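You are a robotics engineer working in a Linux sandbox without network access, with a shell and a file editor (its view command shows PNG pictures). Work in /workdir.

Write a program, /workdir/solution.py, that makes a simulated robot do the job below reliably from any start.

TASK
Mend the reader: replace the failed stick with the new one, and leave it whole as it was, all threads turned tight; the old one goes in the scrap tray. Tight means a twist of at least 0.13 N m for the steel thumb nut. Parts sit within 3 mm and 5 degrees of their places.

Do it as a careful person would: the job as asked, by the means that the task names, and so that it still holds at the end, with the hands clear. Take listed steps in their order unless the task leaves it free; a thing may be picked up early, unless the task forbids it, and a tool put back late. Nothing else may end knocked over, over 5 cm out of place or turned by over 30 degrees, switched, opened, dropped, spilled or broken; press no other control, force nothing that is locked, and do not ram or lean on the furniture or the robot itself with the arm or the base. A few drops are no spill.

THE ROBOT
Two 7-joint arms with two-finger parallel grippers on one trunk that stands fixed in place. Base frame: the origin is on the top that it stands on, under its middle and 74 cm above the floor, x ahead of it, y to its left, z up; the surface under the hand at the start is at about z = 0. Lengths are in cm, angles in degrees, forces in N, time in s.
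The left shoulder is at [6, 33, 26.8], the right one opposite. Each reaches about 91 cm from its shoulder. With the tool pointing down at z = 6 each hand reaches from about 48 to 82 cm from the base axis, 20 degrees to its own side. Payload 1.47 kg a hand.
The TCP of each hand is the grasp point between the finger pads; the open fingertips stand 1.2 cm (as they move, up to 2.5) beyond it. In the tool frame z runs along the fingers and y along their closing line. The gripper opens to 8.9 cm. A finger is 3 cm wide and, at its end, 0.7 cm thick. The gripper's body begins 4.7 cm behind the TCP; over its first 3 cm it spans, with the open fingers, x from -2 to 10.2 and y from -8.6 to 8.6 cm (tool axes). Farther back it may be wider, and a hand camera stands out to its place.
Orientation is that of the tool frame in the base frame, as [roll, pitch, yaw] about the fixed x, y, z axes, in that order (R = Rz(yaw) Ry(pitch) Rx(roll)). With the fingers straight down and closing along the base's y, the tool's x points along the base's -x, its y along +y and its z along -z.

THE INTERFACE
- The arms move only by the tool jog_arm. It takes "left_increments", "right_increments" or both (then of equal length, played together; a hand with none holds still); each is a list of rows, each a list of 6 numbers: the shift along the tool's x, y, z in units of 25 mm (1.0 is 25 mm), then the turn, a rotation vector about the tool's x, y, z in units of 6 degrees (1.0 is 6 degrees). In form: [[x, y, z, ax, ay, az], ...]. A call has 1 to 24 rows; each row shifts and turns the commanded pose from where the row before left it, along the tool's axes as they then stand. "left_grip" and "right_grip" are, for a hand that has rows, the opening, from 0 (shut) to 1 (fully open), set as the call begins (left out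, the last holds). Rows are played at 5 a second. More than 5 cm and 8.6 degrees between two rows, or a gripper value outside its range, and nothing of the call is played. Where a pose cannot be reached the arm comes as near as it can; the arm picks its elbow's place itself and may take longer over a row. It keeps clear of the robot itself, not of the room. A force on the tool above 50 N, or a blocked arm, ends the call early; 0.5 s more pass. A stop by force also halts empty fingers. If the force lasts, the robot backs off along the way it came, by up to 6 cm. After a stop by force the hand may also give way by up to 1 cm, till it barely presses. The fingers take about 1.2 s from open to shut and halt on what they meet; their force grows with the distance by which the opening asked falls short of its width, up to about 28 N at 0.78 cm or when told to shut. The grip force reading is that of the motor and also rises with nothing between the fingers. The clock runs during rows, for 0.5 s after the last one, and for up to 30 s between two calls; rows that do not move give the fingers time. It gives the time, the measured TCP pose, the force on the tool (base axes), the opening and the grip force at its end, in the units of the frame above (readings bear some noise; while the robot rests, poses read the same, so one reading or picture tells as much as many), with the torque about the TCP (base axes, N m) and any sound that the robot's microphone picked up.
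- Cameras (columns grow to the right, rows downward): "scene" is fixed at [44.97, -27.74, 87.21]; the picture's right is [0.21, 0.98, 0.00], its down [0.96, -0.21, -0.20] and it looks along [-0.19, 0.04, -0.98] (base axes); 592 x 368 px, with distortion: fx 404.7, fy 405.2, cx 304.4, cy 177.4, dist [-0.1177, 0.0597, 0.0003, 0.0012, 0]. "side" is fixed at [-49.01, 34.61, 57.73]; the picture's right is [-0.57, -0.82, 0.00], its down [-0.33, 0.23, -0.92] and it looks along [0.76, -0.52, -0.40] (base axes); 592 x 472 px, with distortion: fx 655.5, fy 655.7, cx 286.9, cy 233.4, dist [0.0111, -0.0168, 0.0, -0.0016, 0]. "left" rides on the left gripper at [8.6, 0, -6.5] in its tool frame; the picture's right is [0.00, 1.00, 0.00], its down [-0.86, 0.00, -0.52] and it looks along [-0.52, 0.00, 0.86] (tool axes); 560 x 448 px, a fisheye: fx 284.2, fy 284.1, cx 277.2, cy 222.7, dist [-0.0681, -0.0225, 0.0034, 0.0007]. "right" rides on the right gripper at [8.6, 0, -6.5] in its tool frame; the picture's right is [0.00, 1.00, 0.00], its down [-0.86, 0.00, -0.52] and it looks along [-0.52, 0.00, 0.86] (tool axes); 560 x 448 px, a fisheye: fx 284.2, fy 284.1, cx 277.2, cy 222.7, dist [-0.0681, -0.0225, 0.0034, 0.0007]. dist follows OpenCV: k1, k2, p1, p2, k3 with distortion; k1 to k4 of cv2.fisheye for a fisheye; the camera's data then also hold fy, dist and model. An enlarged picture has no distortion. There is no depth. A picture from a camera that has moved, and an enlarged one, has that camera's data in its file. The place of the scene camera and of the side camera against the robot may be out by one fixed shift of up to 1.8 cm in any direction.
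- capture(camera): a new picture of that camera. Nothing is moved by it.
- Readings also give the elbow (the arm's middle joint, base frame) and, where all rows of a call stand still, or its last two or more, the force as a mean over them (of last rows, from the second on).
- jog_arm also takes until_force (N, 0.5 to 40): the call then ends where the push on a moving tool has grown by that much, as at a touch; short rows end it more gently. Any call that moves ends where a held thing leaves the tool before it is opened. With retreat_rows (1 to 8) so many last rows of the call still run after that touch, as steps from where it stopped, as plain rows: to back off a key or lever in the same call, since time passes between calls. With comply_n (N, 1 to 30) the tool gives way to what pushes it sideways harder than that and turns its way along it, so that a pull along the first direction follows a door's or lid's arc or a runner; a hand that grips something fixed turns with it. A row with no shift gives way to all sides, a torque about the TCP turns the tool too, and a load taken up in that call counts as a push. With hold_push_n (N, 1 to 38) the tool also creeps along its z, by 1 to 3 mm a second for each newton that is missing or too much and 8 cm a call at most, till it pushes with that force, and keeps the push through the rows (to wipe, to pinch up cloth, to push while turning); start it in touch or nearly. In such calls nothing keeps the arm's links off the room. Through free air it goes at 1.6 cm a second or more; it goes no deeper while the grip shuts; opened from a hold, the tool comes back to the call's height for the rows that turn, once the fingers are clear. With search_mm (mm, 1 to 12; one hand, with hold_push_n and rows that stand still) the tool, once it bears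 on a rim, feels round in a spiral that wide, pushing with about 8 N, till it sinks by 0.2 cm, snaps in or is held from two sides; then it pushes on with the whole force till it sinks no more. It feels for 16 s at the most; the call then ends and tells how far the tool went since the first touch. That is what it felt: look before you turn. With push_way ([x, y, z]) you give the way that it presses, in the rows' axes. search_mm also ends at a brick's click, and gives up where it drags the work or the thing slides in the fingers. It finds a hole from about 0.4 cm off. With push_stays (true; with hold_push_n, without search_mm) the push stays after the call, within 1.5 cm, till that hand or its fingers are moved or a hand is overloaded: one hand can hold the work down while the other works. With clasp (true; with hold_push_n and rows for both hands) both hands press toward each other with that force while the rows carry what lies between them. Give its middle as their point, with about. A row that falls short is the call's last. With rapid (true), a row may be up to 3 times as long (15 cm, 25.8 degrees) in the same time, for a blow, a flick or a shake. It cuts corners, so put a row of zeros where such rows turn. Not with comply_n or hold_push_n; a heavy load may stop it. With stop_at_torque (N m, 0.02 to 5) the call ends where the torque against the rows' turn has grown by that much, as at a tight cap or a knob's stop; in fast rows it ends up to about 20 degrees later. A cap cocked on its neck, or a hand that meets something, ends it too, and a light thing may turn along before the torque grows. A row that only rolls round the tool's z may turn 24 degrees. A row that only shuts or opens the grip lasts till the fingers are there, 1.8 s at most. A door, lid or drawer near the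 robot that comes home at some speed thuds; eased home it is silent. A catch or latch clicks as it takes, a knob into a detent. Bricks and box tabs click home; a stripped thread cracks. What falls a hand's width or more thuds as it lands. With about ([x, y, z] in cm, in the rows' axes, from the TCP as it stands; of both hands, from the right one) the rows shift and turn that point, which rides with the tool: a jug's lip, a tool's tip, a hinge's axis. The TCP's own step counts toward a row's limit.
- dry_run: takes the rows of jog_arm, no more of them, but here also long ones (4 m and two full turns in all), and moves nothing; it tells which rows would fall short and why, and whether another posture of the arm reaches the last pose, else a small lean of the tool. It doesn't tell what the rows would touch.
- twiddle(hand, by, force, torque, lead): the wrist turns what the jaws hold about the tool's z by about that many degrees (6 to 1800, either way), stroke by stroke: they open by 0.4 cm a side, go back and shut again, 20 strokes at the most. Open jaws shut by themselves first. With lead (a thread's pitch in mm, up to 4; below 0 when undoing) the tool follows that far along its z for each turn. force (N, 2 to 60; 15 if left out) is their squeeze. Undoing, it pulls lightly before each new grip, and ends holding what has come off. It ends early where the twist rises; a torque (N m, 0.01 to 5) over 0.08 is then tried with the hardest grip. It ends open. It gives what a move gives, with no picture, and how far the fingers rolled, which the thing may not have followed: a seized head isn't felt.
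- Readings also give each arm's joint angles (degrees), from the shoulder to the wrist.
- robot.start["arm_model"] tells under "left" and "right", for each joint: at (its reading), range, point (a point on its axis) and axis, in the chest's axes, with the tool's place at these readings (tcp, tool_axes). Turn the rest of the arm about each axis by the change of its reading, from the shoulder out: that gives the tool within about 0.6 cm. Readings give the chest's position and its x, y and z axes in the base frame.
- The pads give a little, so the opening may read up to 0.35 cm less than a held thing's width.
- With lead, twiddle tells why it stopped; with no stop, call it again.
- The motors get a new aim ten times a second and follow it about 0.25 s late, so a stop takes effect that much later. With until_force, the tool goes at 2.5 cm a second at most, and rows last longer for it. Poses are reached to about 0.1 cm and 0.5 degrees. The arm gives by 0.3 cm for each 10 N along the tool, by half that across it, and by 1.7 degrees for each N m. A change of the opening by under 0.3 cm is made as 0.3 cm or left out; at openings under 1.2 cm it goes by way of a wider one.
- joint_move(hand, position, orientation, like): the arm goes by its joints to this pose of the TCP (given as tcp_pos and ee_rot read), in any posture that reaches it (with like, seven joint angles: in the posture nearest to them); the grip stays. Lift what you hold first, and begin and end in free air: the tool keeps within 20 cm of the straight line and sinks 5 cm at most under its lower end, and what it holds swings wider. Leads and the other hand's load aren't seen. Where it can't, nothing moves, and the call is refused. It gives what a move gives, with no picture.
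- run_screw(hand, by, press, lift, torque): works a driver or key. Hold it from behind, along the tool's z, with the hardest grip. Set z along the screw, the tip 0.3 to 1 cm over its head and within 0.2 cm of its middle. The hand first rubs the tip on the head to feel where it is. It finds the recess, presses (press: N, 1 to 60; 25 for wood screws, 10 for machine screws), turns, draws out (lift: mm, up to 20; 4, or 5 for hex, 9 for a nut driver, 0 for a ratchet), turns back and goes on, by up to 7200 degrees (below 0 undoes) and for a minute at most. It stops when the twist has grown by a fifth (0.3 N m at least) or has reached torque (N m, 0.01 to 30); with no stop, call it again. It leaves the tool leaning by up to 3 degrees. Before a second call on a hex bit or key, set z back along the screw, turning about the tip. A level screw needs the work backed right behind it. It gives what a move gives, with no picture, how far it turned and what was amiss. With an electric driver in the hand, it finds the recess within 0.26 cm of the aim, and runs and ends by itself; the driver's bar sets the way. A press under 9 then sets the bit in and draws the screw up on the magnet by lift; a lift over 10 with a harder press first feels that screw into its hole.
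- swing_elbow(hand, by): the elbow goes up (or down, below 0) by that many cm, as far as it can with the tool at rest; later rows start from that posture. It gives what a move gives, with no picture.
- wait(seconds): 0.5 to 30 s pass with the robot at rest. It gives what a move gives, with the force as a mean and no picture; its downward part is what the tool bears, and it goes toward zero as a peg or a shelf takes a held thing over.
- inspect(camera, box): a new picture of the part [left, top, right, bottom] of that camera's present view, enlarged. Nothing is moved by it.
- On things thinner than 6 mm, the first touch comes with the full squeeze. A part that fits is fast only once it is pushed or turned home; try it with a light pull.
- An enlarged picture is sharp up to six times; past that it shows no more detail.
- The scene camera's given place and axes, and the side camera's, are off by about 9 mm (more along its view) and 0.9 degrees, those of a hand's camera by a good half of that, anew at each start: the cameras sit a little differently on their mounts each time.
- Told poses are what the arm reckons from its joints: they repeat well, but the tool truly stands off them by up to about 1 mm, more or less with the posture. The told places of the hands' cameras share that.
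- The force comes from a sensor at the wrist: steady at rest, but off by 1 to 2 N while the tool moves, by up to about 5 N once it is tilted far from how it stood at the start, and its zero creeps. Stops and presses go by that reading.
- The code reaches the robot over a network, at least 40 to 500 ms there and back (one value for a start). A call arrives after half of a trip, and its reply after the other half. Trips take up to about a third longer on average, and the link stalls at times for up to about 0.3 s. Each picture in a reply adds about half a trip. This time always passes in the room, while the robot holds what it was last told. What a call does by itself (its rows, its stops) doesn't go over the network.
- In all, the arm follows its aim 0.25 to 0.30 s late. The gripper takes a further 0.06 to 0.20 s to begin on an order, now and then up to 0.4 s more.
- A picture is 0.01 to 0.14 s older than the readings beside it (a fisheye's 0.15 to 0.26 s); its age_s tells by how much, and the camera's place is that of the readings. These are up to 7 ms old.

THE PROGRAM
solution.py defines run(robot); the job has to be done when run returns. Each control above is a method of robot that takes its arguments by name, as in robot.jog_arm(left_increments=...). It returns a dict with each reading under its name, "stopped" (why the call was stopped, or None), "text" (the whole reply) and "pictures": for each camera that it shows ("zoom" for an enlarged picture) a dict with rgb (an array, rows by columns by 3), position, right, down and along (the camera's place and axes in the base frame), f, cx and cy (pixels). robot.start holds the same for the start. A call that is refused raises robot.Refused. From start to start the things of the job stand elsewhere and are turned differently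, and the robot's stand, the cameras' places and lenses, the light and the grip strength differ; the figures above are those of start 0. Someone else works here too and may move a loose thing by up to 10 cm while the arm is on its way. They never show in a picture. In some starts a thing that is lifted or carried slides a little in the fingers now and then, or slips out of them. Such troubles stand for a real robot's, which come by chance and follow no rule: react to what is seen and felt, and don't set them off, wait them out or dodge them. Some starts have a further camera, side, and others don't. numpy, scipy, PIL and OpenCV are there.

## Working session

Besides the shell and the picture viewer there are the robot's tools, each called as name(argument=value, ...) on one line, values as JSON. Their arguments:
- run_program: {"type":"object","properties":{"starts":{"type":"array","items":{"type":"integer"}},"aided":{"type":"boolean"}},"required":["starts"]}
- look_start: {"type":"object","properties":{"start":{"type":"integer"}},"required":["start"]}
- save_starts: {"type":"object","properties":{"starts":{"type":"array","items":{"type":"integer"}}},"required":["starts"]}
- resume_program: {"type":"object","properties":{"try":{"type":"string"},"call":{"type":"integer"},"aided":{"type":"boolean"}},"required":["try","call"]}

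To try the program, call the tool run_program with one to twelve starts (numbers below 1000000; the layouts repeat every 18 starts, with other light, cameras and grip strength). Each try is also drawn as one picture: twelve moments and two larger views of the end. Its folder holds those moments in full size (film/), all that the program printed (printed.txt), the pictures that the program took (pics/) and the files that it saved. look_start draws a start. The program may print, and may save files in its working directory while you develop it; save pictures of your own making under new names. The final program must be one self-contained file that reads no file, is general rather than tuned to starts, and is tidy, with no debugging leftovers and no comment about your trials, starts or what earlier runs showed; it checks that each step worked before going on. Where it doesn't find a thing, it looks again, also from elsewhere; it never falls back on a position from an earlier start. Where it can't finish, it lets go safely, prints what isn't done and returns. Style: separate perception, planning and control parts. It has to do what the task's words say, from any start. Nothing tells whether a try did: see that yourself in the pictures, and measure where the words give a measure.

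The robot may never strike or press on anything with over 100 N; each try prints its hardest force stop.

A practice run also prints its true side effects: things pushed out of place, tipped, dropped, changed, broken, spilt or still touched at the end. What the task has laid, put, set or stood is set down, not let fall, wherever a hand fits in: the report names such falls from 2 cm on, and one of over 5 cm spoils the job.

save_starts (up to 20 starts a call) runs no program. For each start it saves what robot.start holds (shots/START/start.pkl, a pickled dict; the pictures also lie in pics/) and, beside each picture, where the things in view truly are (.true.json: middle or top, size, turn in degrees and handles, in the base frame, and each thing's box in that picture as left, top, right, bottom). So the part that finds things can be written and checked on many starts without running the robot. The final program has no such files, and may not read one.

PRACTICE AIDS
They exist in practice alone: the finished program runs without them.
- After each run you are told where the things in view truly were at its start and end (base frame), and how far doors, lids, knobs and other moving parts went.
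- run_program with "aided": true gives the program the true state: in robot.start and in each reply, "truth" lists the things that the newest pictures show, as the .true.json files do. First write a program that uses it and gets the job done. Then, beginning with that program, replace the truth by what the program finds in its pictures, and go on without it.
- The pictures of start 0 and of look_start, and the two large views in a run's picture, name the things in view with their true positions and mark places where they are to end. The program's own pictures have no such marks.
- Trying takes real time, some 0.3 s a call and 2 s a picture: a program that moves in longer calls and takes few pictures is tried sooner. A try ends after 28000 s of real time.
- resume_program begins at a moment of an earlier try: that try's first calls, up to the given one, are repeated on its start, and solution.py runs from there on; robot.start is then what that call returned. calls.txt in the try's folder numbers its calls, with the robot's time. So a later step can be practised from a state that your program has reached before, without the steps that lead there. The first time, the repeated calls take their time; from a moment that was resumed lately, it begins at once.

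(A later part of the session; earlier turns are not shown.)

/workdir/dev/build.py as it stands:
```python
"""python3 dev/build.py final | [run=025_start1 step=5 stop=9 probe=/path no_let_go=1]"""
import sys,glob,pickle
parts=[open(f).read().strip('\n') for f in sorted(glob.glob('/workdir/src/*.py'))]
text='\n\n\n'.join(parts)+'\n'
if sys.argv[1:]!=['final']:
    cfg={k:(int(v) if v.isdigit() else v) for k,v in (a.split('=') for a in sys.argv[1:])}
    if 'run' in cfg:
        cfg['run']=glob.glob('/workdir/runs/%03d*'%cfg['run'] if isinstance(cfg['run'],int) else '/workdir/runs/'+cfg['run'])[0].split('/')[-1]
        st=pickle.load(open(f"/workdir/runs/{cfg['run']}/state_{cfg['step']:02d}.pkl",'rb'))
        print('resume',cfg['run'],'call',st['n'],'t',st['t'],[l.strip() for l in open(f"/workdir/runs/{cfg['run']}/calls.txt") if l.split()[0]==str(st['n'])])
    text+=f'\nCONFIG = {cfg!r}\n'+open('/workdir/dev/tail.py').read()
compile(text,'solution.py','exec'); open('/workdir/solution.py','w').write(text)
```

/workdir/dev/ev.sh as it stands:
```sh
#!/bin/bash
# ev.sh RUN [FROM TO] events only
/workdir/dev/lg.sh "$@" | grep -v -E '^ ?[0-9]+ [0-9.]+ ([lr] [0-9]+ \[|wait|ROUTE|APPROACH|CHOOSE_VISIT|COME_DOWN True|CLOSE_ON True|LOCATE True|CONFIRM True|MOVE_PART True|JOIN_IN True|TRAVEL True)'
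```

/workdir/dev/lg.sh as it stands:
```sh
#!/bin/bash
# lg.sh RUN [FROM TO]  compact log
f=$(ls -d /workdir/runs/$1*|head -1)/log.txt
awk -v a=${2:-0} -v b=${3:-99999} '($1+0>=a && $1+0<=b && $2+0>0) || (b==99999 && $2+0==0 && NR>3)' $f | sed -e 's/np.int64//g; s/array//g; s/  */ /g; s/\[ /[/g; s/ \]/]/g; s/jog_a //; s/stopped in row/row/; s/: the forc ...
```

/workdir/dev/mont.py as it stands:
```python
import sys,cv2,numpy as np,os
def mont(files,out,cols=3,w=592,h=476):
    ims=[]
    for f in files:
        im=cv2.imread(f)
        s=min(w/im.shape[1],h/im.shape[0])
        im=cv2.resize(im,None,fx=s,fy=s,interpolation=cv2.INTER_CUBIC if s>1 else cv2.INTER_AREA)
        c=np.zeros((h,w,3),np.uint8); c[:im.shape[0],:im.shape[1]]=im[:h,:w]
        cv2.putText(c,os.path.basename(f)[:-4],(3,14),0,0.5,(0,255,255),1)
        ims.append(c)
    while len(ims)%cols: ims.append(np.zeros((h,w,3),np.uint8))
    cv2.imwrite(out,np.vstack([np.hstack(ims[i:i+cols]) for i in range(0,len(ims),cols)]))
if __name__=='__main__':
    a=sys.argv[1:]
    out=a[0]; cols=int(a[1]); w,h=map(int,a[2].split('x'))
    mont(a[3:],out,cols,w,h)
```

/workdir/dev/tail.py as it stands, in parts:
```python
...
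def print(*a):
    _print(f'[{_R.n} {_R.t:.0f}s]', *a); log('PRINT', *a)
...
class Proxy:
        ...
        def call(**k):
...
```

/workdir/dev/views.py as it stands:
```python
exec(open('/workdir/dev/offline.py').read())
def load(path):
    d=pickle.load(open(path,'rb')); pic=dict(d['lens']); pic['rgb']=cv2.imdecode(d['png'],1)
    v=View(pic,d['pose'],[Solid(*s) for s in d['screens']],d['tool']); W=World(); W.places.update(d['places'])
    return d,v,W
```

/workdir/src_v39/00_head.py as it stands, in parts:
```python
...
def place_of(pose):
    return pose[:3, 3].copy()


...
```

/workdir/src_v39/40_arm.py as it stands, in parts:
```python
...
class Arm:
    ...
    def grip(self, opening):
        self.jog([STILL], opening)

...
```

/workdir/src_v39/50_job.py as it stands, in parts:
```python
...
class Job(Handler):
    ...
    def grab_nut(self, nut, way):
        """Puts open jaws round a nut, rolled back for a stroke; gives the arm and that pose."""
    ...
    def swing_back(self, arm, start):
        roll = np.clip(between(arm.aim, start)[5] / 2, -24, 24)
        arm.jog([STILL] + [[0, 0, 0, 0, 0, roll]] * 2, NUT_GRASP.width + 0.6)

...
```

resume_program(try="042_start110", call=208, aided=true)

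```text
start 110: the program ran to its end; ended at 377 s after 50 calls; force stops 0; side effects: none; picture: runs/044_start110/film.png
truly, at the start (base frame, cm): reader base middle [29.4, -1.4, 2.0], turned -131.0 degrees; heat sink middle [29.4, -1.4, 3.1], turned -131.0 degrees; fan hood middle [29.4, -1.4, 3.8], turned -131.0 degrees; new stick middle [13.7, -14.3, 0.4], turned 26.0 degrees; steel thumb nut middle [34.6, 4.6, 3.5], turned -131.0 degrees; steel thumb nut middle [24.2, -7.5, 3.5], turned -131.0 degrees; scrap tray top [30.0, -23.3, 0.4], turned -90.0 degrees; reader leaflet middle [59.4, -4.2, 13.3], turned -83.0 degrees; side panel middle [38.5, 26.7, 5.8], turned -90.0 degrees; side panel middle [42.1, 26.7, 5.8], turned -90.0 degrees; scrap tray middle [30.0, -23.3, 1.1], turned -90.0 degrees; red thumb nut middle [28.5, 18.2, 0.6], turned -90.0 degrees; side panel holder middle [40.0, 26.7, 0.8], turned -90.0 degrees; red thumb nut middle [28.5, 23.7, 0.6], turned -90.0 degrees; backup cell middle [19.5, 19.2, 2.5], turned -90.0 degrees; case fan middle [20.5, 25.7, 2.9], turned -90.0 degrees
truly, at the end (base frame, cm): reader base middle [29.4, -1.4, 2.0], turned -131.0 degrees; heat sink middle [29.4, -1.4, 3.1], turned -131.0 degrees; fan hood middle [29.4, -1.4, 3.8], turned -131.0 degrees; new stick middle [13.7, -14.3, 0.4], turned 26.0 degrees; steel thumb nut middle [34.6, 4.6, 3.5], turned -93.0 degrees; steel thumb nut middle [34.9, -10.9, 0.6], turned -38.0 degrees; scrap tray top [30.0, -23.3, 0.4], turned -90.0 degrees; red thumb nut middle [28.5, 18.2, 0.6], turned -90.0 degrees; red thumb nut middle [28.5, 23.7, 0.6], turned -90.0 degrees; backup cell middle [19.5, 19.2, 2.5], turned -90.0 degrees; side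 panel middle [38.5, 26.7, 5.8], turned -90.0 degrees; side panel middle [42.1, 26.7, 5.8], turned -90.0 degrees; side panel holder middle [40.0, 26.7, 0.8], turned -90.0 degrees; reader leaflet middle [59.4, -4.2, 13.3], turned -83.0 degrees; case fan middle [20.5, 25.7, 2.9], turned -90.0 degrees; red thumb nut middle [28.5, 29.2, 0.6], turned -90.0 degrees
353.1 [-179.9, 0.0, -107.6] 2.13 ([34.6, 4.6, 3.5], -91.0, 0)
tighten 5.75 -113.1 [0.1, -0.5, 0.1] -0.02 2.13 None None ([34.6, 4.6, 3.5], -97.0, 0)
tighten 5.75 -118.8 [0.0, -0.5, 0.2] -0.02 2.13 None None ([34.6, 4.6, 3.5], -103.0, 0)
tighten 5.75 -124.8 [0.3, -1.2, 0.1] 0.02 2.13 None None ([34.6, 4.6, 3.5], -109.0, 0)
tighten 5.75 -130.7 [0.5, -0.5, 0.2] 0.06 2.13 None None ([34.6, 4.6, 3.5], -115.0, 0)
tighten 5.75 -136.5 [0.0, -0.6, 0.1] 0.08 2.13 None None ([34.6, 4.6, 3.5], -120.0, 0)
tighten 5.74 -142.0 [-0.1, -0.7, 0.2] 0.02 2.13 None None ([34.6, 4.6, 3.5], -126.0, 0)
tighten 5.74 -147.9 [-0.2, -0.3, 0.3] 0.15 2.13 None None ([34.6, 4.6, 3.5], -132.0, 0)
tighten 5.74 -153.6 [0.2, -0.3, 0.3] 0.22 2.13 None None ([34.6, 4.6, 3.5], -137.0, 0)
undo 5.74 -142.6 [0.3, -0.3, 0.2] -0.12 2.13 None None ([34.6, 4.6, 3.5], -128.0, 0)
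undo 5.75 -130.7 [0.3, -0.4, 0.1] -0.01 2.13 None None ([34.6, 4.6, 3.5], -116.0, 0)
undo 5.75 -118.9 [0.4, -0.4, 0.3] 0.0 2.13 None None ([34.6, 4.6, 3.5], -105.0, 0)
undo 5.75 -107.3 [0.4, -0.5, 0.2] 0.02 2.13 None None ([34.6, 4.6, 3.5], -93.0, 0)
pull 5.75 -107.4 [0.3, -0.8, -4.6] 0.02 2.13 None None ([34.6, 4.7, 3.5], -93.0, 0)
pull tighten 5.79 -130.4 [0.2, -0.6, -4.6] 0.05 2.13 None None ([34.6, 4.6, 3.5], -116.0, 0)
pull tighten 5.82 -153.4 [0.5, -1.2, -4.4] 0.19 2.13 None None ([34.7, 4.6, 3.5], -137.0, 0)
pull undo 5.79 -130.4 [-0.1, -1.0, -4.9] 0.0 2.13 None None ([34.6, 4.6, 3.5], -116.0, 0)
pull undo 5.77 -107.3 [0.0, -0.3, -3.8] 0.02 2.13 None None ([34.6, 4.6, 3.5], -92.0, 0)
push 5.76 -107.4 [-4.4, 4.2, 9.3] 0.02 2.13 None None ([34.6, 4.6, 3.5], -93.0, 0)
push tighten 5.76 -130.1 [-4.3, 4.0, 9.3] 0.02 2.13 None None ([34.6, 4.6, 3.5], -115.0, 0)
push tighten 5.73 -153.1 [-6.2, 4.5, 9.9] 0.21 2.13 None None ([34.6, 4.6, 3.5], -136.0, 0)
push undo 5.71 -130.6 [-4.2, 3.5, 9.0] -0.05 2.13 None None ([34.6, 4.6, 3.5], -116.0, 0)
push undo 5.71 -107.6 [-4.0, 3.8, 8.9] -0.01 2.13 None None ([34.6, 4.6, 3.5], -93.0, 0)
open 5.71 -107.5 [0.0, -0.6, 0.2] 0.01 3.57 None None ([34.6, 4.6, 3.5], -93.0, 0)
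up 9.36 -107.6 [-0.1, -0.5, 0.0] 0.0 3.57 None None ([34.6, 4.6, 3.5], -93.0, 0)
```

```bash
cd /workdir && cat > solution.py <<'E'
import numpy as np
def run(robot):
    S = {}
    def yaw():
        r = robot.capture(camera='left')
        S['y'] = [t['yaw'] for t in r['truth'] if t['name'] == 'steel thumb nut' and 'centre' in t and t['centre'][2] > 2][0]
        return S['y']
    def jog(rows, tag=None, **k):
        r = robot.jog_arm(left_increments=(np.array(rows, float) / [2.5, 2.5, 2.5, 6, 6, 6]).tolist(), **k)
        if tag: print(tag, r['left_tcp_pos'][2], r['left_ee_rot'][2], r['left_force'], r['left_wrist_torque'][2], r['left_grip_width'], r.get('heard') or '', r['stopped'] or '', yaw())
        return r
    Z = [0] * 6
    def roll(a, n): return [[0, 0, 0, 0, 0, a / n]] * n
    for k in range(14):
        jog([Z] + roll(-47, 12), f'undo {k}', left_grip=1.1 / 8.9)
        if not -125 < S['y'] < -60: break
        back = S['y'] + 131 + 2
        jog(roll(back, 8), ' retighten')
        jog([Z] + roll(47 - back, 1), left_grip=2.7 / 8.9)
    else:
        return
    print('STUCK')
    for j in range(4): jog(roll(11.7, 2), 'tighten')
    for j in range(4): jog(roll(-11.7, 2), 'undo')
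    jog([[0, 0, -0.2, 0, 0, 0]], 'pull')
    jog(roll(47, 2), 'pull tighten'); jog(roll(-47, 2), 'pull undo')
    jog([[0, 0, 0.8, 0, 0, 0]], 'push')
    jog(roll(47, 2), 'push tighten'); jog(roll(-47, 2), 'push undo')
    jog([[0, 0, -0.6, 0, 0, 0]], 'level')
    for a in (3, 6):
        jog([Z] + roll(47, 2), left_grip=2.7 / 8.9)
        jog([Z, [0, 0, 0, a, 0, 0]], 'cant', left_grip=0)
        jog(roll(-47, 12), 'cant undo')
        jog([[0, 0, 0, -a, 0, 0]], left_grip=2.7 / 8.9)
    jog([Z], 'open', left_grip=0.4)
    jog([[0, 0, -2, 0, 0, 0]] * 2, 'up')
    r = robot.inspect(camera='left', box=[200, 150, 360, 300])
E
```

```text
(no output)
```

resume_program(try="039_start110", call=193, aided=true)

```text
start 110: the program ran to its end; ended at 446 s after 70 calls; force stops 0; side effects: none; picture: runs/045_start110/film.png
truly, at the start (base frame, cm): reader base middle [29.4, -1.4, 2.0], turned -131.0 degrees; heat sink middle [29.4, -1.4, 3.1], turned -131.0 degrees; fan hood middle [29.4, -1.4, 3.8], turned -131.0 degrees; new stick middle [13.7, -14.3, 0.4], turned 26.0 degrees; steel thumb nut middle [34.6, 4.6, 3.5], turned -131.0 degrees; steel thumb nut middle [24.2, -7.5, 3.5], turned -131.0 degrees; scrap tray top [30.0, -23.3, 0.4], turned -90.0 degrees; reader leaflet middle [59.4, -4.2, 13.3], turned -83.0 degrees; side panel middle [38.5, 26.7, 5.8], turned -90.0 degrees; side panel middle [42.1, 26.7, 5.8], turned -90.0 degrees; scrap tray middle [30.0, -23.3, 1.1], turned -90.0 degrees; red thumb nut middle [28.5, 18.2, 0.6], turned -90.0 degrees; side panel holder middle [40.0, 26.7, 0.8], turned -90.0 degrees; red thumb nut middle [28.5, 23.7, 0.6], turned -90.0 degrees; backup cell middle [19.5, 19.2, 2.5], turned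 -90.0 degrees; case fan middle [20.5, 25.7, 2.9], turned -90.0 degrees
truly, at the end (base frame, cm): reader base middle [29.4, -1.4, 2.0], turned -131.0 degrees; heat sink middle [29.4, -1.4, 3.1], turned -131.0 degrees; fan hood middle [29.4, -1.4, 3.8], turned -131.0 degrees; new stick middle [13.7, -14.3, 0.4], turned 26.0 degrees; steel thumb nut middle [34.6, 4.6, 3.5], turned -133.0 degrees; steel thumb nut middle [34.9, -10.9, 0.6], turned -40.0 degrees; scrap tray top [30.0, -23.3, 0.4], turned -90.0 degrees; red thumb nut middle [28.5, 18.2, 0.6], turned -90.0 degrees; red thumb nut middle [28.5, 23.7, 0.6], turned -90.0 degrees; backup cell middle [19.5, 19.2, 2.5], turned -90.0 degrees; side panel middle [38.5, 26.7, 5.8], turned -90.0 degrees; side panel holder middle [40.0, 26.7, 0.8], turned -90.0 degrees; side panel middle [42.1, 26.7, 5.8], turned -90.0 degrees; case fan middle [20.5, 25.7, 2.9], turned -90.0 degrees; reader leaflet middle [59.4, -4.2, 13.3], turned -83.0 degrees; red thumb nut middle [28.5, 29.2, 0.6], turned -90.0 degrees
undo 0 5.73 -107.7 [0.4, -1.1, 0.3] 0.02 2.13   -91.0
 retighten 5.72 -149.2 [-0.3, -0.7, 0.1] 0.21 2.13   -133.0
undo 1 5.82 -107.5 [0.2, -0.7, 0.3] 0.01 2.13   -92.0
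 retighten 5.81 -148.4 [0.1, -0.7, 0.1] 0.2 2.13   -132.0
undo 2 5.8 -107.4 [-0.1, -0.4, 0.2] 0.01 2.13   -91.0
 retighten 5.8 -149.0 [0.0, -0.6, 0.1] 0.15 2.13   -133.0
undo 3 5.79 -107.3 [0.1, -0.8, 0.2] 0.02 2.13   -91.0
 retighten 5.78 -149.1 [-0.2, -0.5, 0.3] 0.11 2.13   -133.0
undo 4 5.78 -107.1 [0.2, -0.8, 0.1] 0.01 2.13   -91.0
 retighten 5.77 -149.0 [-0.1, -0.5, 0.1] 0.19 2.13   -133.0
undo 5 5.77 -107.3 [-2.6, -2.8, 0.6] -0.01 2.13   -92.0
 retighten 5.77 -147.7 [-0.7, -0.9, 0.2] 0.17 2.13   -132.0
undo 6 5.77 -107.3 [0.4, -0.5, 0.1] 0.03 2.13   -91.0
 retighten 5.76 -148.9 [-0.4, -0.2, 0.4] 0.09 2.13   -133.0
undo 7 5.75 -107.2 [0.2, -0.6, 0.1] 0.03 2.13   -91.0
 retighten 5.74 -148.7 [-0.1, -0.5, -0.1] 0.19 2.13   -133.0
undo 8 5.74 -107.1 [0.2, -0.6, 0.0] 0.01 2.13   -91.0
 retighten 5.73 -148.9 [0.1, -0.4, 0.2] 0.16 2.13   -133.0
undo 9 5.73 -106.8 [0.2, -0.2, 0.1] 0.0 2.13   -91.0
 retighten 5.72 -148.6 [-0.2, -0.2, 0.1] 0.22 2.13   -133.0
undo 10 5.72 -106.8 [-0.9, -1.3, 0.5] 0.03 2.13   -91.0
 retighten 5.72 -148.8 [-0.5, -0.6, 0.2] 0.21 2.13   -133.0
undo 11 5.75 -107.0 [0.1, -0.3, 0.2] 0.03 2.13   -91.0
 retighten 5.74 -148.8 [-0.3, -0.3, 0.1] 0.2 2.13   -133.0
undo 12 5.75 -106.9 [0.1, -0.4, 0.0] 0.03 2.13   -91.0
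 retighten 5.74 -148.8 [-0.2, 0.0, 0.1] 0.11 2.13   -133.0
undo 13 5.74 -106.7 [0.4, -0.4, 0.1] 0.01 2.13   -91.0
 retighten 5.73 -148.8 [-0.1, -0.4, 0.3] 0.2 2.13   -133.0
```

```bash
cd /workdir && cat > probes/p110.py <<'E'
def nutyaw(arm):
    _R.capture(camera=arm.name)
    return [t['yaw'] for t in _R.truth if t['name'] in ('steel thumb nut',) and 'centre' in t and t['centre'][2] > 2][0], [t['yaw'] for t in _R.truth if t['name'] == 'reader base'][0]
def show(tag): print(tag, arm.torque[2], arm.force, place_of(arm.pose)[2], arm.opening, nutyaw(arm))
def roll(a, n): return [[0, 0, 0, 0, 0, a / n]] * n
arm, start = job.grab_nut("second nut", -1)
print(nutyaw(arm))
arm.jog([STILL], 1.1)
for j in range(12):
    arm.jog([[0, 0, 0, 0, 0, -47 / 12]])
show('first')
if -125 < nutyaw(arm)[0] < -60: raise SystemExit
job.swing_back(arm, start); arm.jog([STILL], 1.1)
arm.jog(roll(-40, 24), stop_at_torque=0.2); show('loaded')
for k in range(3):
    arm.jog(roll(-0.5, 1)); arm.call('wait', seconds=15); show('held')
for k in range(3):
    job.swing_back(arm, start); arm.jog([STILL] + roll(-47, 23), 0.0); show('slow')
for k in range(3):
    job.swing_back(arm, start); arm.jog([STILL] + roll(-47, 2), 0.0); show('fast')
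for k in range(2):
    arm.jog(roll(47, 6)); show('tighten'); arm.jog(roll(-47, 6)); show('undo')
arm.jog([[0, 0, -0.15, 0, 0, 0]]); arm.jog(roll(47, 6)); arm.jog(roll(-47, 6)); show('pulled')
job.swing_back(arm, start); arm.jog([[0, 0, 0.15, 0, 0, 0]]); arm.grip(0); arm.jog([[0, 0, 0.4, 0, 0, 0]]); arm.jog(roll(-47, 6)); show('pushed')
arm.jog([[0, 0, -0.4, 0, 0, 0]])
for a in (2, 4):
    job.swing_back(arm, start); arm.jog([[0, 0, 0, a, 0, 0]]); arm.grip(0); arm.jog(roll(-47, 12)); show('canted'); arm.grip(2.7); arm.jog([[0, 0, 0, -a, 0, 0]])
raise SystemExit
E
python3 dev/build.py run=039_start110 step=2 stop=4 no_let_go=1 probe=/workdir/probes/p110.py probe_step=3
```

```text
resume 039_start110 call 172 t 310.7 ['172 310.7 s jog_arm']
```

resume_program(try="039_start110", call=172, aided=true)

```text
start 110: the program ran to its end; ended at 353 s after 37 calls; force stops 0; side effects: nvme nut0 is still touched; picture: runs/046_start110/film.png
truly, at the start (base frame, cm): reader base middle [29.4, -1.4, 2.0], turned -131.0 degrees; heat sink middle [29.4, -1.4, 3.1], turned -131.0 degrees; fan hood middle [29.4, -1.4, 3.8], turned -131.0 degrees; new stick middle [13.7, -14.3, 0.4], turned 26.0 degrees; steel thumb nut middle [34.6, 4.6, 3.5], turned -131.0 degrees; steel thumb nut middle [24.2, -7.5, 3.5], turned -131.0 degrees; scrap tray top [30.0, -23.3, 0.4], turned -90.0 degrees; reader leaflet middle [59.4, -4.2, 13.3], turned -83.0 degrees; side panel middle [38.5, 26.7, 5.8], turned -90.0 degrees; side panel middle [42.1, 26.7, 5.8], turned -90.0 degrees; scrap tray middle [30.0, -23.3, 1.1], turned -90.0 degrees; red thumb nut middle [28.5, 18.2, 0.6], turned -90.0 degrees; side panel holder middle [40.0, 26.7, 0.8], turned -90.0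 degrees; red thumb nut middle [28.5, 23.7, 0.6], turned -90.0 degrees; backup cell middle [19.5, 19.2, 2.5], turned -90.0 degrees; case fan middle [20.5, 25.7, 2.9], turned -90.0 degrees
truly, at the end (base frame, cm): reader base middle [29.4, -1.4, 2.0], turned -131.0 degrees; heat sink middle [29.4, -1.4, 3.1], turned -131.0 degrees; fan hood middle [29.4, -1.4, 3.8], turned -131.0 degrees; new stick middle [13.7, -14.3, 0.4], turned 26.0 degrees; steel thumb nut middle [34.6, 4.6, 3.5], turned -91.0 degrees; steel thumb nut middle [34.8, -10.9, 0.6], turned -38.0 degrees; scrap tray top [30.0, -23.3, 0.4], turned -90.0 degrees; red thumb nut middle [28.5, 18.2, 0.6], turned -90.0 degrees; red thumb nut middle [28.5, 23.7, 0.6], turned -90.0 degrees; backup cell middle [19.5, 19.2, 2.5], turned -90.0 degrees; side panel middle [38.5, 26.7, 5.8], turned -90.0 degrees; side panel holder middle [40.0, 26.7, 0.8], turned -90.0 degrees; side panel middle [42.1, 26.7, 5.8], turned -90.0 degrees; case fan middle [20.5, 25.7, 2.9], turned -90.0 degrees; reader leaflet middle [59.4, -4.2, 13.3], turned -83.0 degrees; red thumb nut middle [28.5, 29.2, 0.6], turned -90.0 degrees
== 2 [172 308s] put the first nut aside
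== 3 [188 334s] undo the second nut
[194 342s] (-131.0, -131.0)
[208 353s] first 0.0 [-0.3 -0.8  0.3] 5.67 2.13 (-91.0, -131.0)
END calls 209 sim 353 real 55 cpu 3
```

resume_program(try="039_start110", call=172, aided=true)

```text
start 110: the program ran to its end; ended at 354 s after 37 calls; force stops 0; side effects: nvme nut0 is still touched; picture: runs/047_start110/film.png
truly, at the start (base frame, cm): reader base middle [29.4, -1.4, 2.0], turned -131.0 degrees; heat sink middle [29.4, -1.4, 3.1], turned -131.0 degrees; fan hood middle [29.4, -1.4, 3.8], turned -131.0 degrees; new stick middle [13.7, -14.3, 0.4], turned 26.0 degrees; steel thumb nut middle [34.6, 4.6, 3.5], turned -131.0 degrees; steel thumb nut middle [24.2, -7.5, 3.5], turned -131.0 degrees; scrap tray top [30.0, -23.3, 0.4], turned -90.0 degrees; reader leaflet middle [59.4, -4.2, 13.3], turned -83.0 degrees; side panel middle [38.5, 26.7, 5.8], turned -90.0 degrees; side panel middle [42.1, 26.7, 5.8], turned -90.0 degrees; scrap tray middle [30.0, -23.3, 1.1], turned -90.0 degrees; red thumb nut middle [28.5, 18.2, 0.6], turned -90.0 degrees; side panel holder middle [40.0, 26.7, 0.8], turned -90.0 degrees; red thumb nut middle [28.5, 23.7, 0.6], turned -90.0 degrees; backup cell middle [19.5, 19.2, 2.5], turned -90.0 degrees; case fan middle [20.5, 25.7, 2.9], turned -90.0 degrees
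truly, at the end (base frame, cm): reader base middle [29.4, -1.4, 2.0], turned -131.0 degrees; heat sink middle [29.4, -1.4, 3.1], turned -131.0 degrees; fan hood middle [29.4, -1.4, 3.8], turned -131.0 degrees; new stick middle [13.7, -14.3, 0.4], turned 26.0 degrees; steel thumb nut middle [34.6, 4.6, 3.5], turned -92.0 degrees; steel thumb nut middle [34.8, -11.0, 0.6], turned -38.0 degrees; scrap tray top [30.0, -23.3, 0.4], turned -90.0 degrees; red thumb nut middle [28.5, 18.2, 0.6], turned -90.0 degrees; red thumb nut middle [28.5, 23.7, 0.6], turned -90.0 degrees; backup cell middle [19.5, 19.2, 2.5], turned -90.0 degrees; side panel middle [38.5, 26.7, 5.8], turned -90.0 degrees; side panel holder middle [40.0, 26.7, 0.8], turned -90.0 degrees; side panel middle [42.1, 26.7, 5.8], turned -90.0 degrees; case fan middle [20.5, 25.7, 2.9], turned -90.0 degrees; reader leaflet middle [59.4, -4.2, 13.3], turned -83.0 degrees; red thumb nut middle [28.5, 29.2, 0.6], turned -90.0 degrees
== 2 [172 308s] put the first nut aside
== 3 [188 334s] undo the second nut
[194 342s] (-131.0, -131.0)
[208 353s] first 0.0 [-0.2 -0.6  0.4] 5.72 2.13 (-92.0, -131.0)
END calls 209 sim 353 real 54 cpu 3
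```

```bash
cd /workdir; cat /tmp/fl.py; ls runs/039_start117/pics | head -5; ls runs/039_start117/pics | grep scene; dev/ev.sh 039_start117 | grep -v -E 'RATE|ROUTE|APPROACH|TRAVEL True|CHOOSE' | tail -40 | cut -c1-200
```

```text
exec(open('/workdir/dev/t_floor.py').read().split("if __name__")[0])
ims=[]
for run in sys.argv[1:]:
    v,W,st=last_map_view(run); F=Floor(); F.__dict__.update(st['floor']); known=F.known.copy(); F.forget()
    stt=pickle.load(open(f'/workdir/runs/{run}/start.pkl','rb'))
    ch={h:Chain(stt['arm_model'][h],stt['chest position']) for h in HANDS}
    sph=np.vstack([MAST[:-1]]+[ch[h].body(st['last'][h+'_joint angles']) for h in HANDS]); v.screens=[Ball(b[:3],b[3]+1.5) for b in sph]
    F.update(v,W); 
    im=floor_pic(v,F,2)
    m=cv2.resize((F.terrain(W)>11.4).astype(np.uint8),None,fx=2,fy=2,interpolation=cv2.INTER_NEAREST); im[m>0]=im[m>0]//2+np.array([0,60,0],np.uint8)
    class A: pass
    arms={h:type('a',(),{'chain':ch[h]}) for h in HANDS}
    for p in Parking(arms,W,F).places('first nut',12): mark(im,F,place_of(p.offset),k=2)
    ims.append(im.transpose(1,0,2)[20:400, 90:690].copy())
sheet(ims,2)
000_left.json
000_left.png
000_right.json
000_right.png
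000_scene.json
000_scene.json
000_scene.png
009_scene.json
009_scene.png
011_scene.json
011_scene.png
058_scene.json
058_scene.png
060_scene.json
060_scene.png
077_scene.json
077_scene.png
079_scene.json
079_scene.png
 if self.travel(arm, raised(tool, self.HOVER), tool, swing) and self.locate(arm, name, focus):
 ~~~~~~~~~~~^^^^^^^^^^^^^^^^^^
 File "solution.py", line 2879, in g
 try: r = f(self, *a, **k)
 ~^^^^^^^^^^^^^^^
 File "solution.py", line 1981, in locate
 self.find(arm, name)
 ~~~~~~~~~^^^^^^^^^^^
 File "solution.py", line 2879, in g
 try: r = f(self, *a, **k)
 ~^^^^^^^^^^^^^^^
 File "solution.py", line 1956, in find
 raise Dropped(f"the {name} is not where it was")
<run_path>.Dropped: the hood is not where it was

During handling of the above exception, another exception occurred:

Traceback (most recent call last):
 File "solution.py", line 2752, in run
 job.attempt(step)
 ~~~~~~~~~~~^^^^^^
 File "solution.py", line 2730, in attempt
 return step()
 File "solution.py", line 2918, in go
 step(); _floor_png(self)
 ~~~~^^
 File "solution.py", line 2394, in <lambda>
 ("take the hood off", lambda: self.transfer("hood")),
 ~~~~~~~~~~~~~^^^^^^^^
 File "solution.py", line 2348, in transfer
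 self.find_fallen(name)
 ~~~~~~~~~~~~~~~~^^^^^^
 File "solution.py", line 2879, in g
 try: r = f(self, *a, **k)
 ~^^^^^^^^^^^^^^^
 File "solution.py", line 2039, in find_fallen
 raise Failure(f"the {name} is nowhere to be seen")
<run_path>.Failure: the hood is nowhere to be seen

 949 1795.7 PRINT Not done: take the hood off; take the heat sink off; look into the reader; pull the plug; put the plug aside; draw the old stick from its socket; put the old stick in the tray; lay t
```

```bash
cd /workdir && cat dev/t_floor.py | head -50; python3 /tmp/fl.py 039_start117 039_start123 039_start108 039_start110; python3 dev/mont.py dev/m2.png 2 592x368 runs/039_start117/pics/077_scene.png runs/039_start123/pics/000_scene.png runs/039_start117/pics/000_side.png runs/039_start123/pics/000_side.png; ls runs/039_start123/pics | grep -E 'scene|side' | grep png
```

```text
exec(open('/workdir/dev/views.py').read())
import json, os
# usage: t_floor.py RUN...  -> picture of floor map beside the rectified scene
def last_map_view(run):
    st=pickle.load(open(f'/workdir/runs/{run}/state_01.pkl','rb'))
    fs=sorted(glob.glob(f'/workdir/runs/{run}/pics/*_scene.png'))
    calls=[l for l in open(f'/workdir/runs/{run}/calls.txt') if 'capture' in l and int(l.split()[0])<=st['n']]
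    # the last scene capture of the survey
    order=[f for f in sorted(glob.glob(f'/workdir/runs/{run}/pics/*.png')) if not f.endswith('zoom.png') and not os.path.basename(f).startswith('000')]
    f=order[len(calls)-1]; pic=json.load(open(f[:-4]+'.json')); pic['rgb']=cv2.imread(f)[:,:,::-1]
    start=pickle.load(open(f'/workdir/runs/{run}/start.pkl','rb'))['pictures']['scene']
    lens=dict(start); lens['rgb']=pic['rgb']
    W=World(); W.places.update(st['places'])
    return View(lens,st['extra']['overhead_pose']),W,st
def floor_pic(v,F,k=3):
    col,shown=F.grid.picture(v,0.); im=(col*shown[...,None]).astype(np.uint8)[:,:,::-1].copy()
    im=cv2.resize(im,None,fx=k,fy=k,interpolation=cv2.INTER_CUBIC)
    m=cv2.resize(F.clutter.astype(np.uint8),None,fx=k,fy=k,interpolation=cv2.INTER_NEAREST)
    cv2.drawContours(im,cv2.findContours(m,cv2.RETR_LIST,cv2.CHAIN_APPROX_NONE)[0],-1,(0,0,255),1)
    for h,c in ((5.6,(0,255,255)),(11.6,(0,255,0)),(20,(255,0,0))):
        m=cv2.resize((F.heights>h).astype(np.uint8),None,fx=k,fy=k,interpolation=cv2.INTER_NEAREST)
        cv2.drawContours(im,cv2.findContours(m,cv2.RETR_LIST,cv2.CHAIN_APPROX_NONE)[0],-1,c,1)
    return im
def mark(im,F,p,c=(255,0,255),k=3): cv2.circle(im,tuple(int(x) for x in (F.grid.cells(np.array(p,float))+.5)*k),4,c,-1)
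if __name__=='__main__':
  ims=[]
  for run in sys.argv[1:]:
    v,W,st=last_map_view(run); F=Floor(); F.__dict__.update(st['floor']); im=floor_pic(v,F)
    for k in (2,3,5,6,7):
        try: s=pickle.load(open(f'/workdir/runs/{run}/state_{k:02d}.pkl','rb'))
        except: continue
        for n,(p,o) in s['places'].items():
            if p is None and n in SHAPES: mark(im,F,place_of(o))
    ims.append(im.transpose(1,0,2)[:, 200:].copy())
  sheet(ims,1)
000_scene.png
000_side.png
008_scene.png
010_scene.png
059_scene.png
061_scene.png
073_scene.png
075_scene.png
```

View /workdir/dev/m.png

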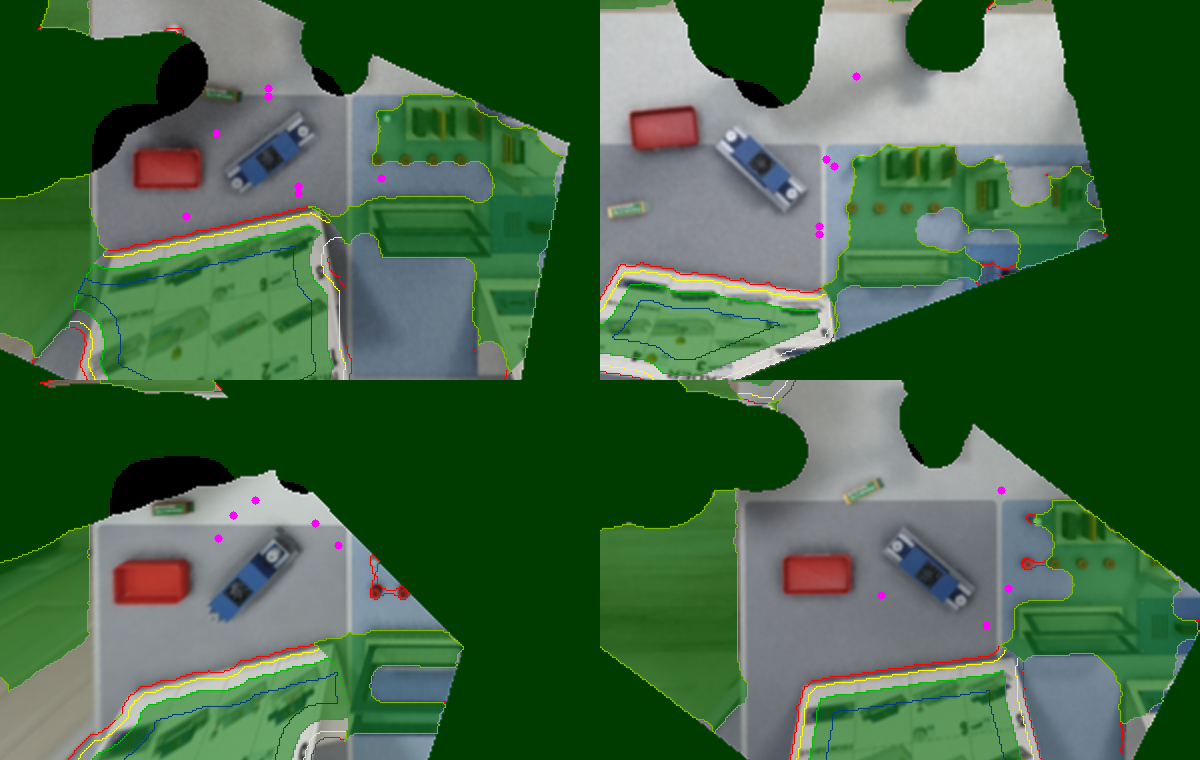

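View /workdir/dev/m2.png

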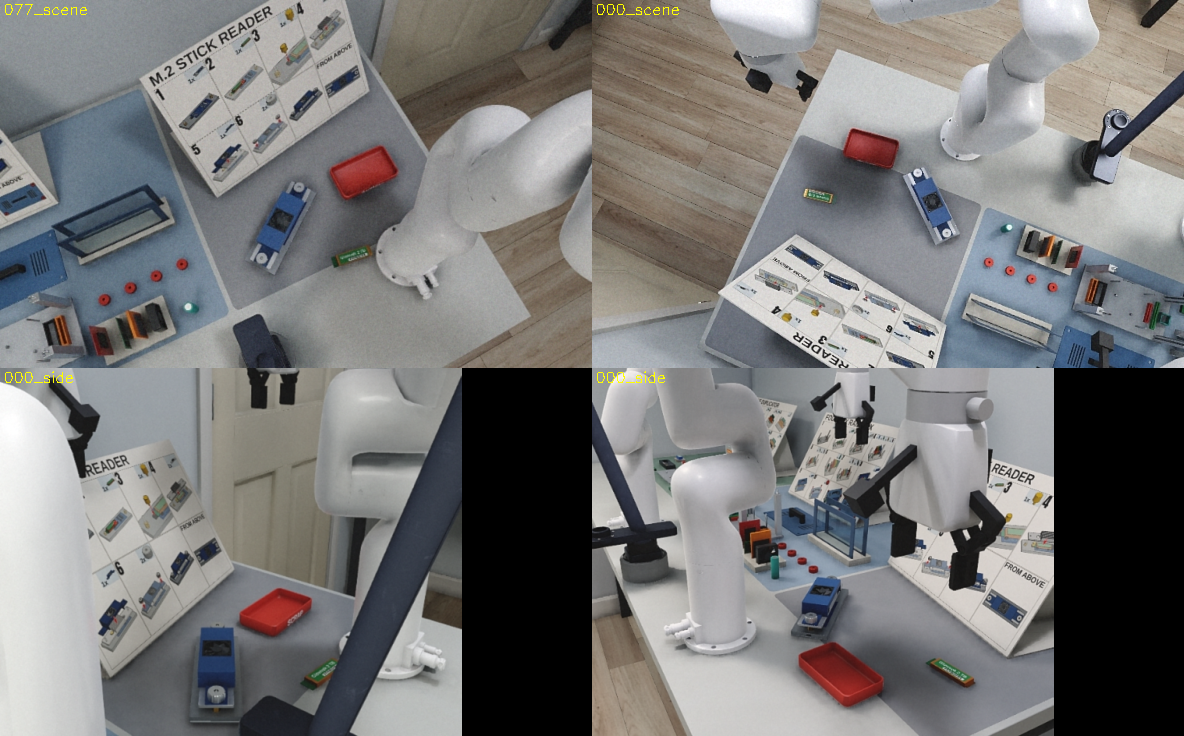

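```bash
cd /workdir && grep -n "=====" runs/039_start117/log.txt | head -8; dev/lg.sh 039_start117 315 350 | grep -v -E 'APPROACH' | cut -c1-210
```

```text
1:   0    0.0 ===== 0 find the reader, the new stick and the tray
123:  64  134.2 ===== 1 undo the first nut
242: 174  336.8 ===== 2 put the first nut aside
272: 190  364.9 ===== 3 undo the second nut
387: 298  553.3 ===== 4 put the second nut aside
417: 314  582.2 ===== 5 take the hood off
725: 512 1001.9 ===== 5 take the hood off
1122: 769 1442.2 ===== 5 take the hood off
 315 589.1 l 17 [4.46 14.53 -26.7 0 0.62 0] -> [26.9, -10.2, 33.97] [179.9, 0.0, -172.0] F [0.2, 0.0, -0.7] T [0.01, 0.03, 0.0] w 3.16 q [45 0 19 98 0 82 -108] 
 316 594.6 joint l 1 [0 0 0 0 0 0] -> [-35.58, 56.94, 33.99] [-179.9, 0.1, 150.3] F [0.5, -0.3, -0.3] T [0.07, 0.07, -0.01] w 3.2 q [-140 0 -10 98 0 82 0] 
 316 594.6 ROUTE ('left', ([-39.02, 58.99, 34.]), 'top 34.0 cost 0.0')
 317 596.9 l 7 [4. 0.03 -0.01 -0.03 0.03 0.09] -> [-39.02, 58.99, 34.02] [-179.8, 0.0, 150.1] F [0.5, -0.4, -0.6] T [0.07, 0.06, 0.0] w 3.16 
 317 596.9 TRAVEL True
 318 598.4 r 1 [0 0 0 0 0 0] grip=6.2 -> [-39.05, -58.99, 34.02] [-179.9, -0.1, -149.8] F [0.0, 0.1, 0.4] T [-0.01, -0.01, -0.01] w 6.21 
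 318 598.4 ROUTE ('right', ([22.51, -13.45, 10.87]), 'top 34.0 cost 9.8')
 318 598.4 ROUTE ('right', ([-35.57, -56.99, 34.]), 'top 34.0 cost 0.0')
 319 600.8 r 7 [-4.01 0 0.01 -0.05 -0.05 -0.1] -> [-35.58, -56.99, 33.97] [-179.9, -0.1, -149.8] F [-0.2, -0.2, 0.2] T [0.04, -0.03, -0.02] w 6.21 
 320 604.9 joint r 1 [0 0 0 0 0 0] -> [25.38, -10.08, 34.05] [-179.8, 0.1, 127.9] F [0.7, -0.4, 0.4] T [0.07, 0.08, -0.03] w 6.21 q [6 -42 29 128 19 90 -100] 
 320 604.9 ROUTE ('right', ([22.51, -13.45, 10.87]), 'top 34.0 cost 0.5')
 321 608.5 r 14 [-4.08 -4.23 22.72 0.22 17.99 -0.04] -> [22.53, -13.45, 10.87] [-179.7, -18.1, 127.5] F [0.1, -0.3, 0.4] T [0.04, -0.02, -0.02] w 6.21 q [12 -36 27 167 42 56 -121] 
 321 608.5 TRAVEL True
 322 608.5 RATE reader right 0.97 [22.09 -12.87 -0.03] yaw 127.8 moved [0.01 -0.06 -0.03 0.1 0.2 -0.04] ERR [-0.01 0.04 -0.08] yaw -0.2 tilt 0
 322 608.5 LOCATE True
 323 610.9 r 6 [-0.63 0.05 2.06 -0.16 -0.2 -0.1] force=6 -> [22.51, -13.39, 8.75] [-179.8, -17.7, 127.6] F [0.0, -0.5, 0.4] T [0.06, -0.01, -0.03] w 6.21 
 324 613.3 r 8 [-0.74 0 2.29 -0.01 0.03 -0.05] force=5 -> [22.54, -13.4, 6.28] [-179.8, -17.7, 127.6] F [0.3, -0.3, 0.1] T [0.04, 0.03, -0.02] w 6.21 
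 324 613.3 COME_DOWN True
 325 614.8 r 1 [0 0 0 0 0 0] grip=3.8 -> [22.56, -13.41, 6.29] [-179.9, -17.7, 128.1] F [0.0, -0.5, 0.9] T [-0.02, -0.06, -0.04] w 4.79 
 325 614.8 CLOSE_ON True
 326 617.5 r 10 [0.65 0.01 -2.09 0.05 -0.05 -0.24] force=9 -> [22.58, -13.42, 8.43] [-179.9, -17.7, 128.1] F [0.2, -0.2, -0.2] T [0.03, 0.01, -0.02] w 4.79 
 326 617.5 ROUTE ('right', ([-16.63, -37.7 , 6.72]), 'top 16.2 cost 7.5')
 326 617.5 ROUTE ('right', ([25.38, -10.1 , 34.]), 'top 34.0 cost 0.0')
 327 623.5 r 24 [5.4 4.23 -24.87 -0.1 -17.7 0.02] -> [25.36, -10.21, 33.98] [179.8, -0.2, 128.4] F [0.0, 0.1, -0.4] T [-0.02, -0.02, -0.02] w 4.79 q [6 -42 29 129 19 89 -100] 
 328 629.1 joint r 1 [0 0 0 0 0 0] -> [-23.32, -39.1, 34.01] [-180.0, 0.0, 23.2] F [0.2, -0.2, -0.2] T [0.03, 0.03, -0.01] w 4.88 q [133 -48 36 128 26 94 138] 
 328 629.1 ROUTE ('right', ([-16.63, -37.7 , 6.72]), 'top 34.0 cost 0.3')
 329 634.7 r 24 [2.12 1.35 27.75 -0.05 17.9 0.1] -> [-16.63, -37.68, 6.75] [-179.9, -17.7, 22.7] F [-0.2, -0.5, 0.3] T [0.08, 0.01, 0.0] w 4.88 q [128 -38 71 158 36 62 141] 
 329 634.7 TRAVEL True
 330 634.7 REFIT hood on right False rating 0.39 moved [0.26 -0.02 0.01 0.05 2.02 -0.06] ERR [-0.28 -0.1 0.14] yaw 1.7 tilt 8
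 331 634.7 REFIT hood on right False rating 0.47 moved [0.01 -0.01 0.61 0.02 10.81 -0.08] ERR [-0.34 -0.11 0.72] yaw 1.7 tilt 8
 332 637.4 r 5 [1.67 0 -5.18 0 0 0] -> [-16.64, -37.69, 12.21] [-179.9, -17.7, 22.7] F [-0.2, -0.6, 0.1] T [0.08, -0.01, 0.0] w 4.88 q [134 -46 60 155 32 74 140] 
 332 637.4 ROUTE ('right', ([-16.35, -34.96, 12.21]), 'top 12.2 cost 0.6')
 333 640.5 r 11 [1.7 -2.04 0.52 9.13 0.07 -28.61] -> [-16.4, -34.92, 12.15] [179.9, -17.9, 52.8] F [0.1, -0.5, 0.1] T [0.06, 0.02, 0.0] w 4.88 
 333 640.5 TRAVEL True
 334 646.0 r 24 [-2.16 0.01 6.67 0.03 0 -0.01] force=6 -> [-16.35, -34.88, 5.11] [179.8, -17.9, 52.8] F [-0.1, -0.7, 0.4] T [0.06, 0.01, 0.0] w 4.88 q [135 -35 69 165 29 49 120] 
 335 648.0 r 6 [-0.45 0 1.39 0.01 0 0] force=6 -> [-16.39, -34.89, 3.65] [179.9, -17.9, 52.8] F [-0.1, -0.4, 0.1] T [0.05, -0.01, 0.0] w 4.88 
 336 649.3 r 1 [0 0 0 0 0 0] grip=6.2 -> [-16.38, -34.89, 3.65] [179.9, -17.9, 52.8] F [-0.1, -0.6, 0.6] T [0.07, -0.01, 0.0] w 6.15 HEARD thud, thud 
 337 650.8 r 4 [1.38 0.01 -4.28 0 0 0] -> [-16.38, -34.97, 8.22] [179.9, -17.9, 52.8] F [0.0, -0.6, 0.6] T [0.08, 0.01, 0.0] w 6.15 q [139 -41 62 163 28 58 118] 
 337 650.8 FAIL in move_part the hood slid in the fingers
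 337 650.8 PRINT Trouble: the hood slid in the fingers; looking for it.
 338 652.5 r 5 [1.44 0.03 -4.59 -0.02 0 0.01] -> [-16.32, -34.99, 12.99] [179.9, -17.9, 52.8] F [0.1, -0.6, 0.7] T [0.07, 0.03, 0.0] w 6.15 q [143 -48 53 160 24 69 116] 
 338 652.5 CHOOSE_VISIT ('right', (1))
 338 652.5 ROUTE ('right', ([-15.91, -34.37, 16.]), 'top 16.0 cost 0.3')
 339 655.1 r 8 [1.35 -0.04 -2.77 -1.11 -17.9 7.67] -> [-15.89, -34.39, 15.98] [-179.8, 0.1, 45.1] F [-0.1, -0.1, 0.1] T [0.04, -0.02, -0.03] w 6.15 
 339 655.1 TRAVEL True
 340 655.1 SEARCH_FALLEN hood [-15.91 -34.37] 2 [([-34.7, -12.0, -72.1], 175)]
 342 655.1 CHOOSE_VISIT ('right', (3))
 342 655.1 ROUTE ('right', ([-9.91, -34.37, 16.]), 'top 16.0 cost 6.2')
 342 655.1 ROUTE ('right', ([-23.93, -34.9 , 34.]), 'top 34.0 cost 0.0')
 343 663.7 r 14 [-6.05 -5.35 -17.99 -0.06 0.03 -0.07] -> [-23.97, -34.86, 34.0] [-179.8, 0.0, 45.1] F [0.2, -0.3, 0.2] T [0.05, 0.01, -0.02] w 6.15 q [136 -44 31 129 21 90 115] 
 344 669.7 joint r 1 [0 0 0 0 0 0] -> [-23.94, -35.53, 34.02] [179.8, 0.0, 135.0] F [0.2, -0.2, 0.4] T [0.04, 0.01, -0.02] w 6.15 q [-100 -59 -42 126 -36 102 92] 
 344 669.7 ROUTE ('right', ([-9.91, -34.37, 16.]), 'top 34.0 cost 0.8')
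 345 673.4 r 14 [-9.05 10.69 18.03 0.06 0 0] -> [-9.93, -34.4, 16.05] [179.8, 0.0, 135.1] F [0.4, -0.2, 0.4] T [0.05, 0.03, -0.02] w 6.15 q [-124 -93 -40 171 -41 100 95] 
 345 673.4 TRAVEL True
 346 673.4 SEARCH_FALLEN hood [-9.91 -34.37] 4 [([-34.7, -12.0, -72.1], 175)]
 350 673.4 CHOOSE_VISIT ('right', (5))
 350 673.4 ROUTE ('right', ([-18.91, -29.17, 16.]), 'top 42.0 cost 11.6')
 350 673.4 ROUTE ('right', ([-23.88, -35.62, 34.]), 'top 34.0 cost 1.4')
```

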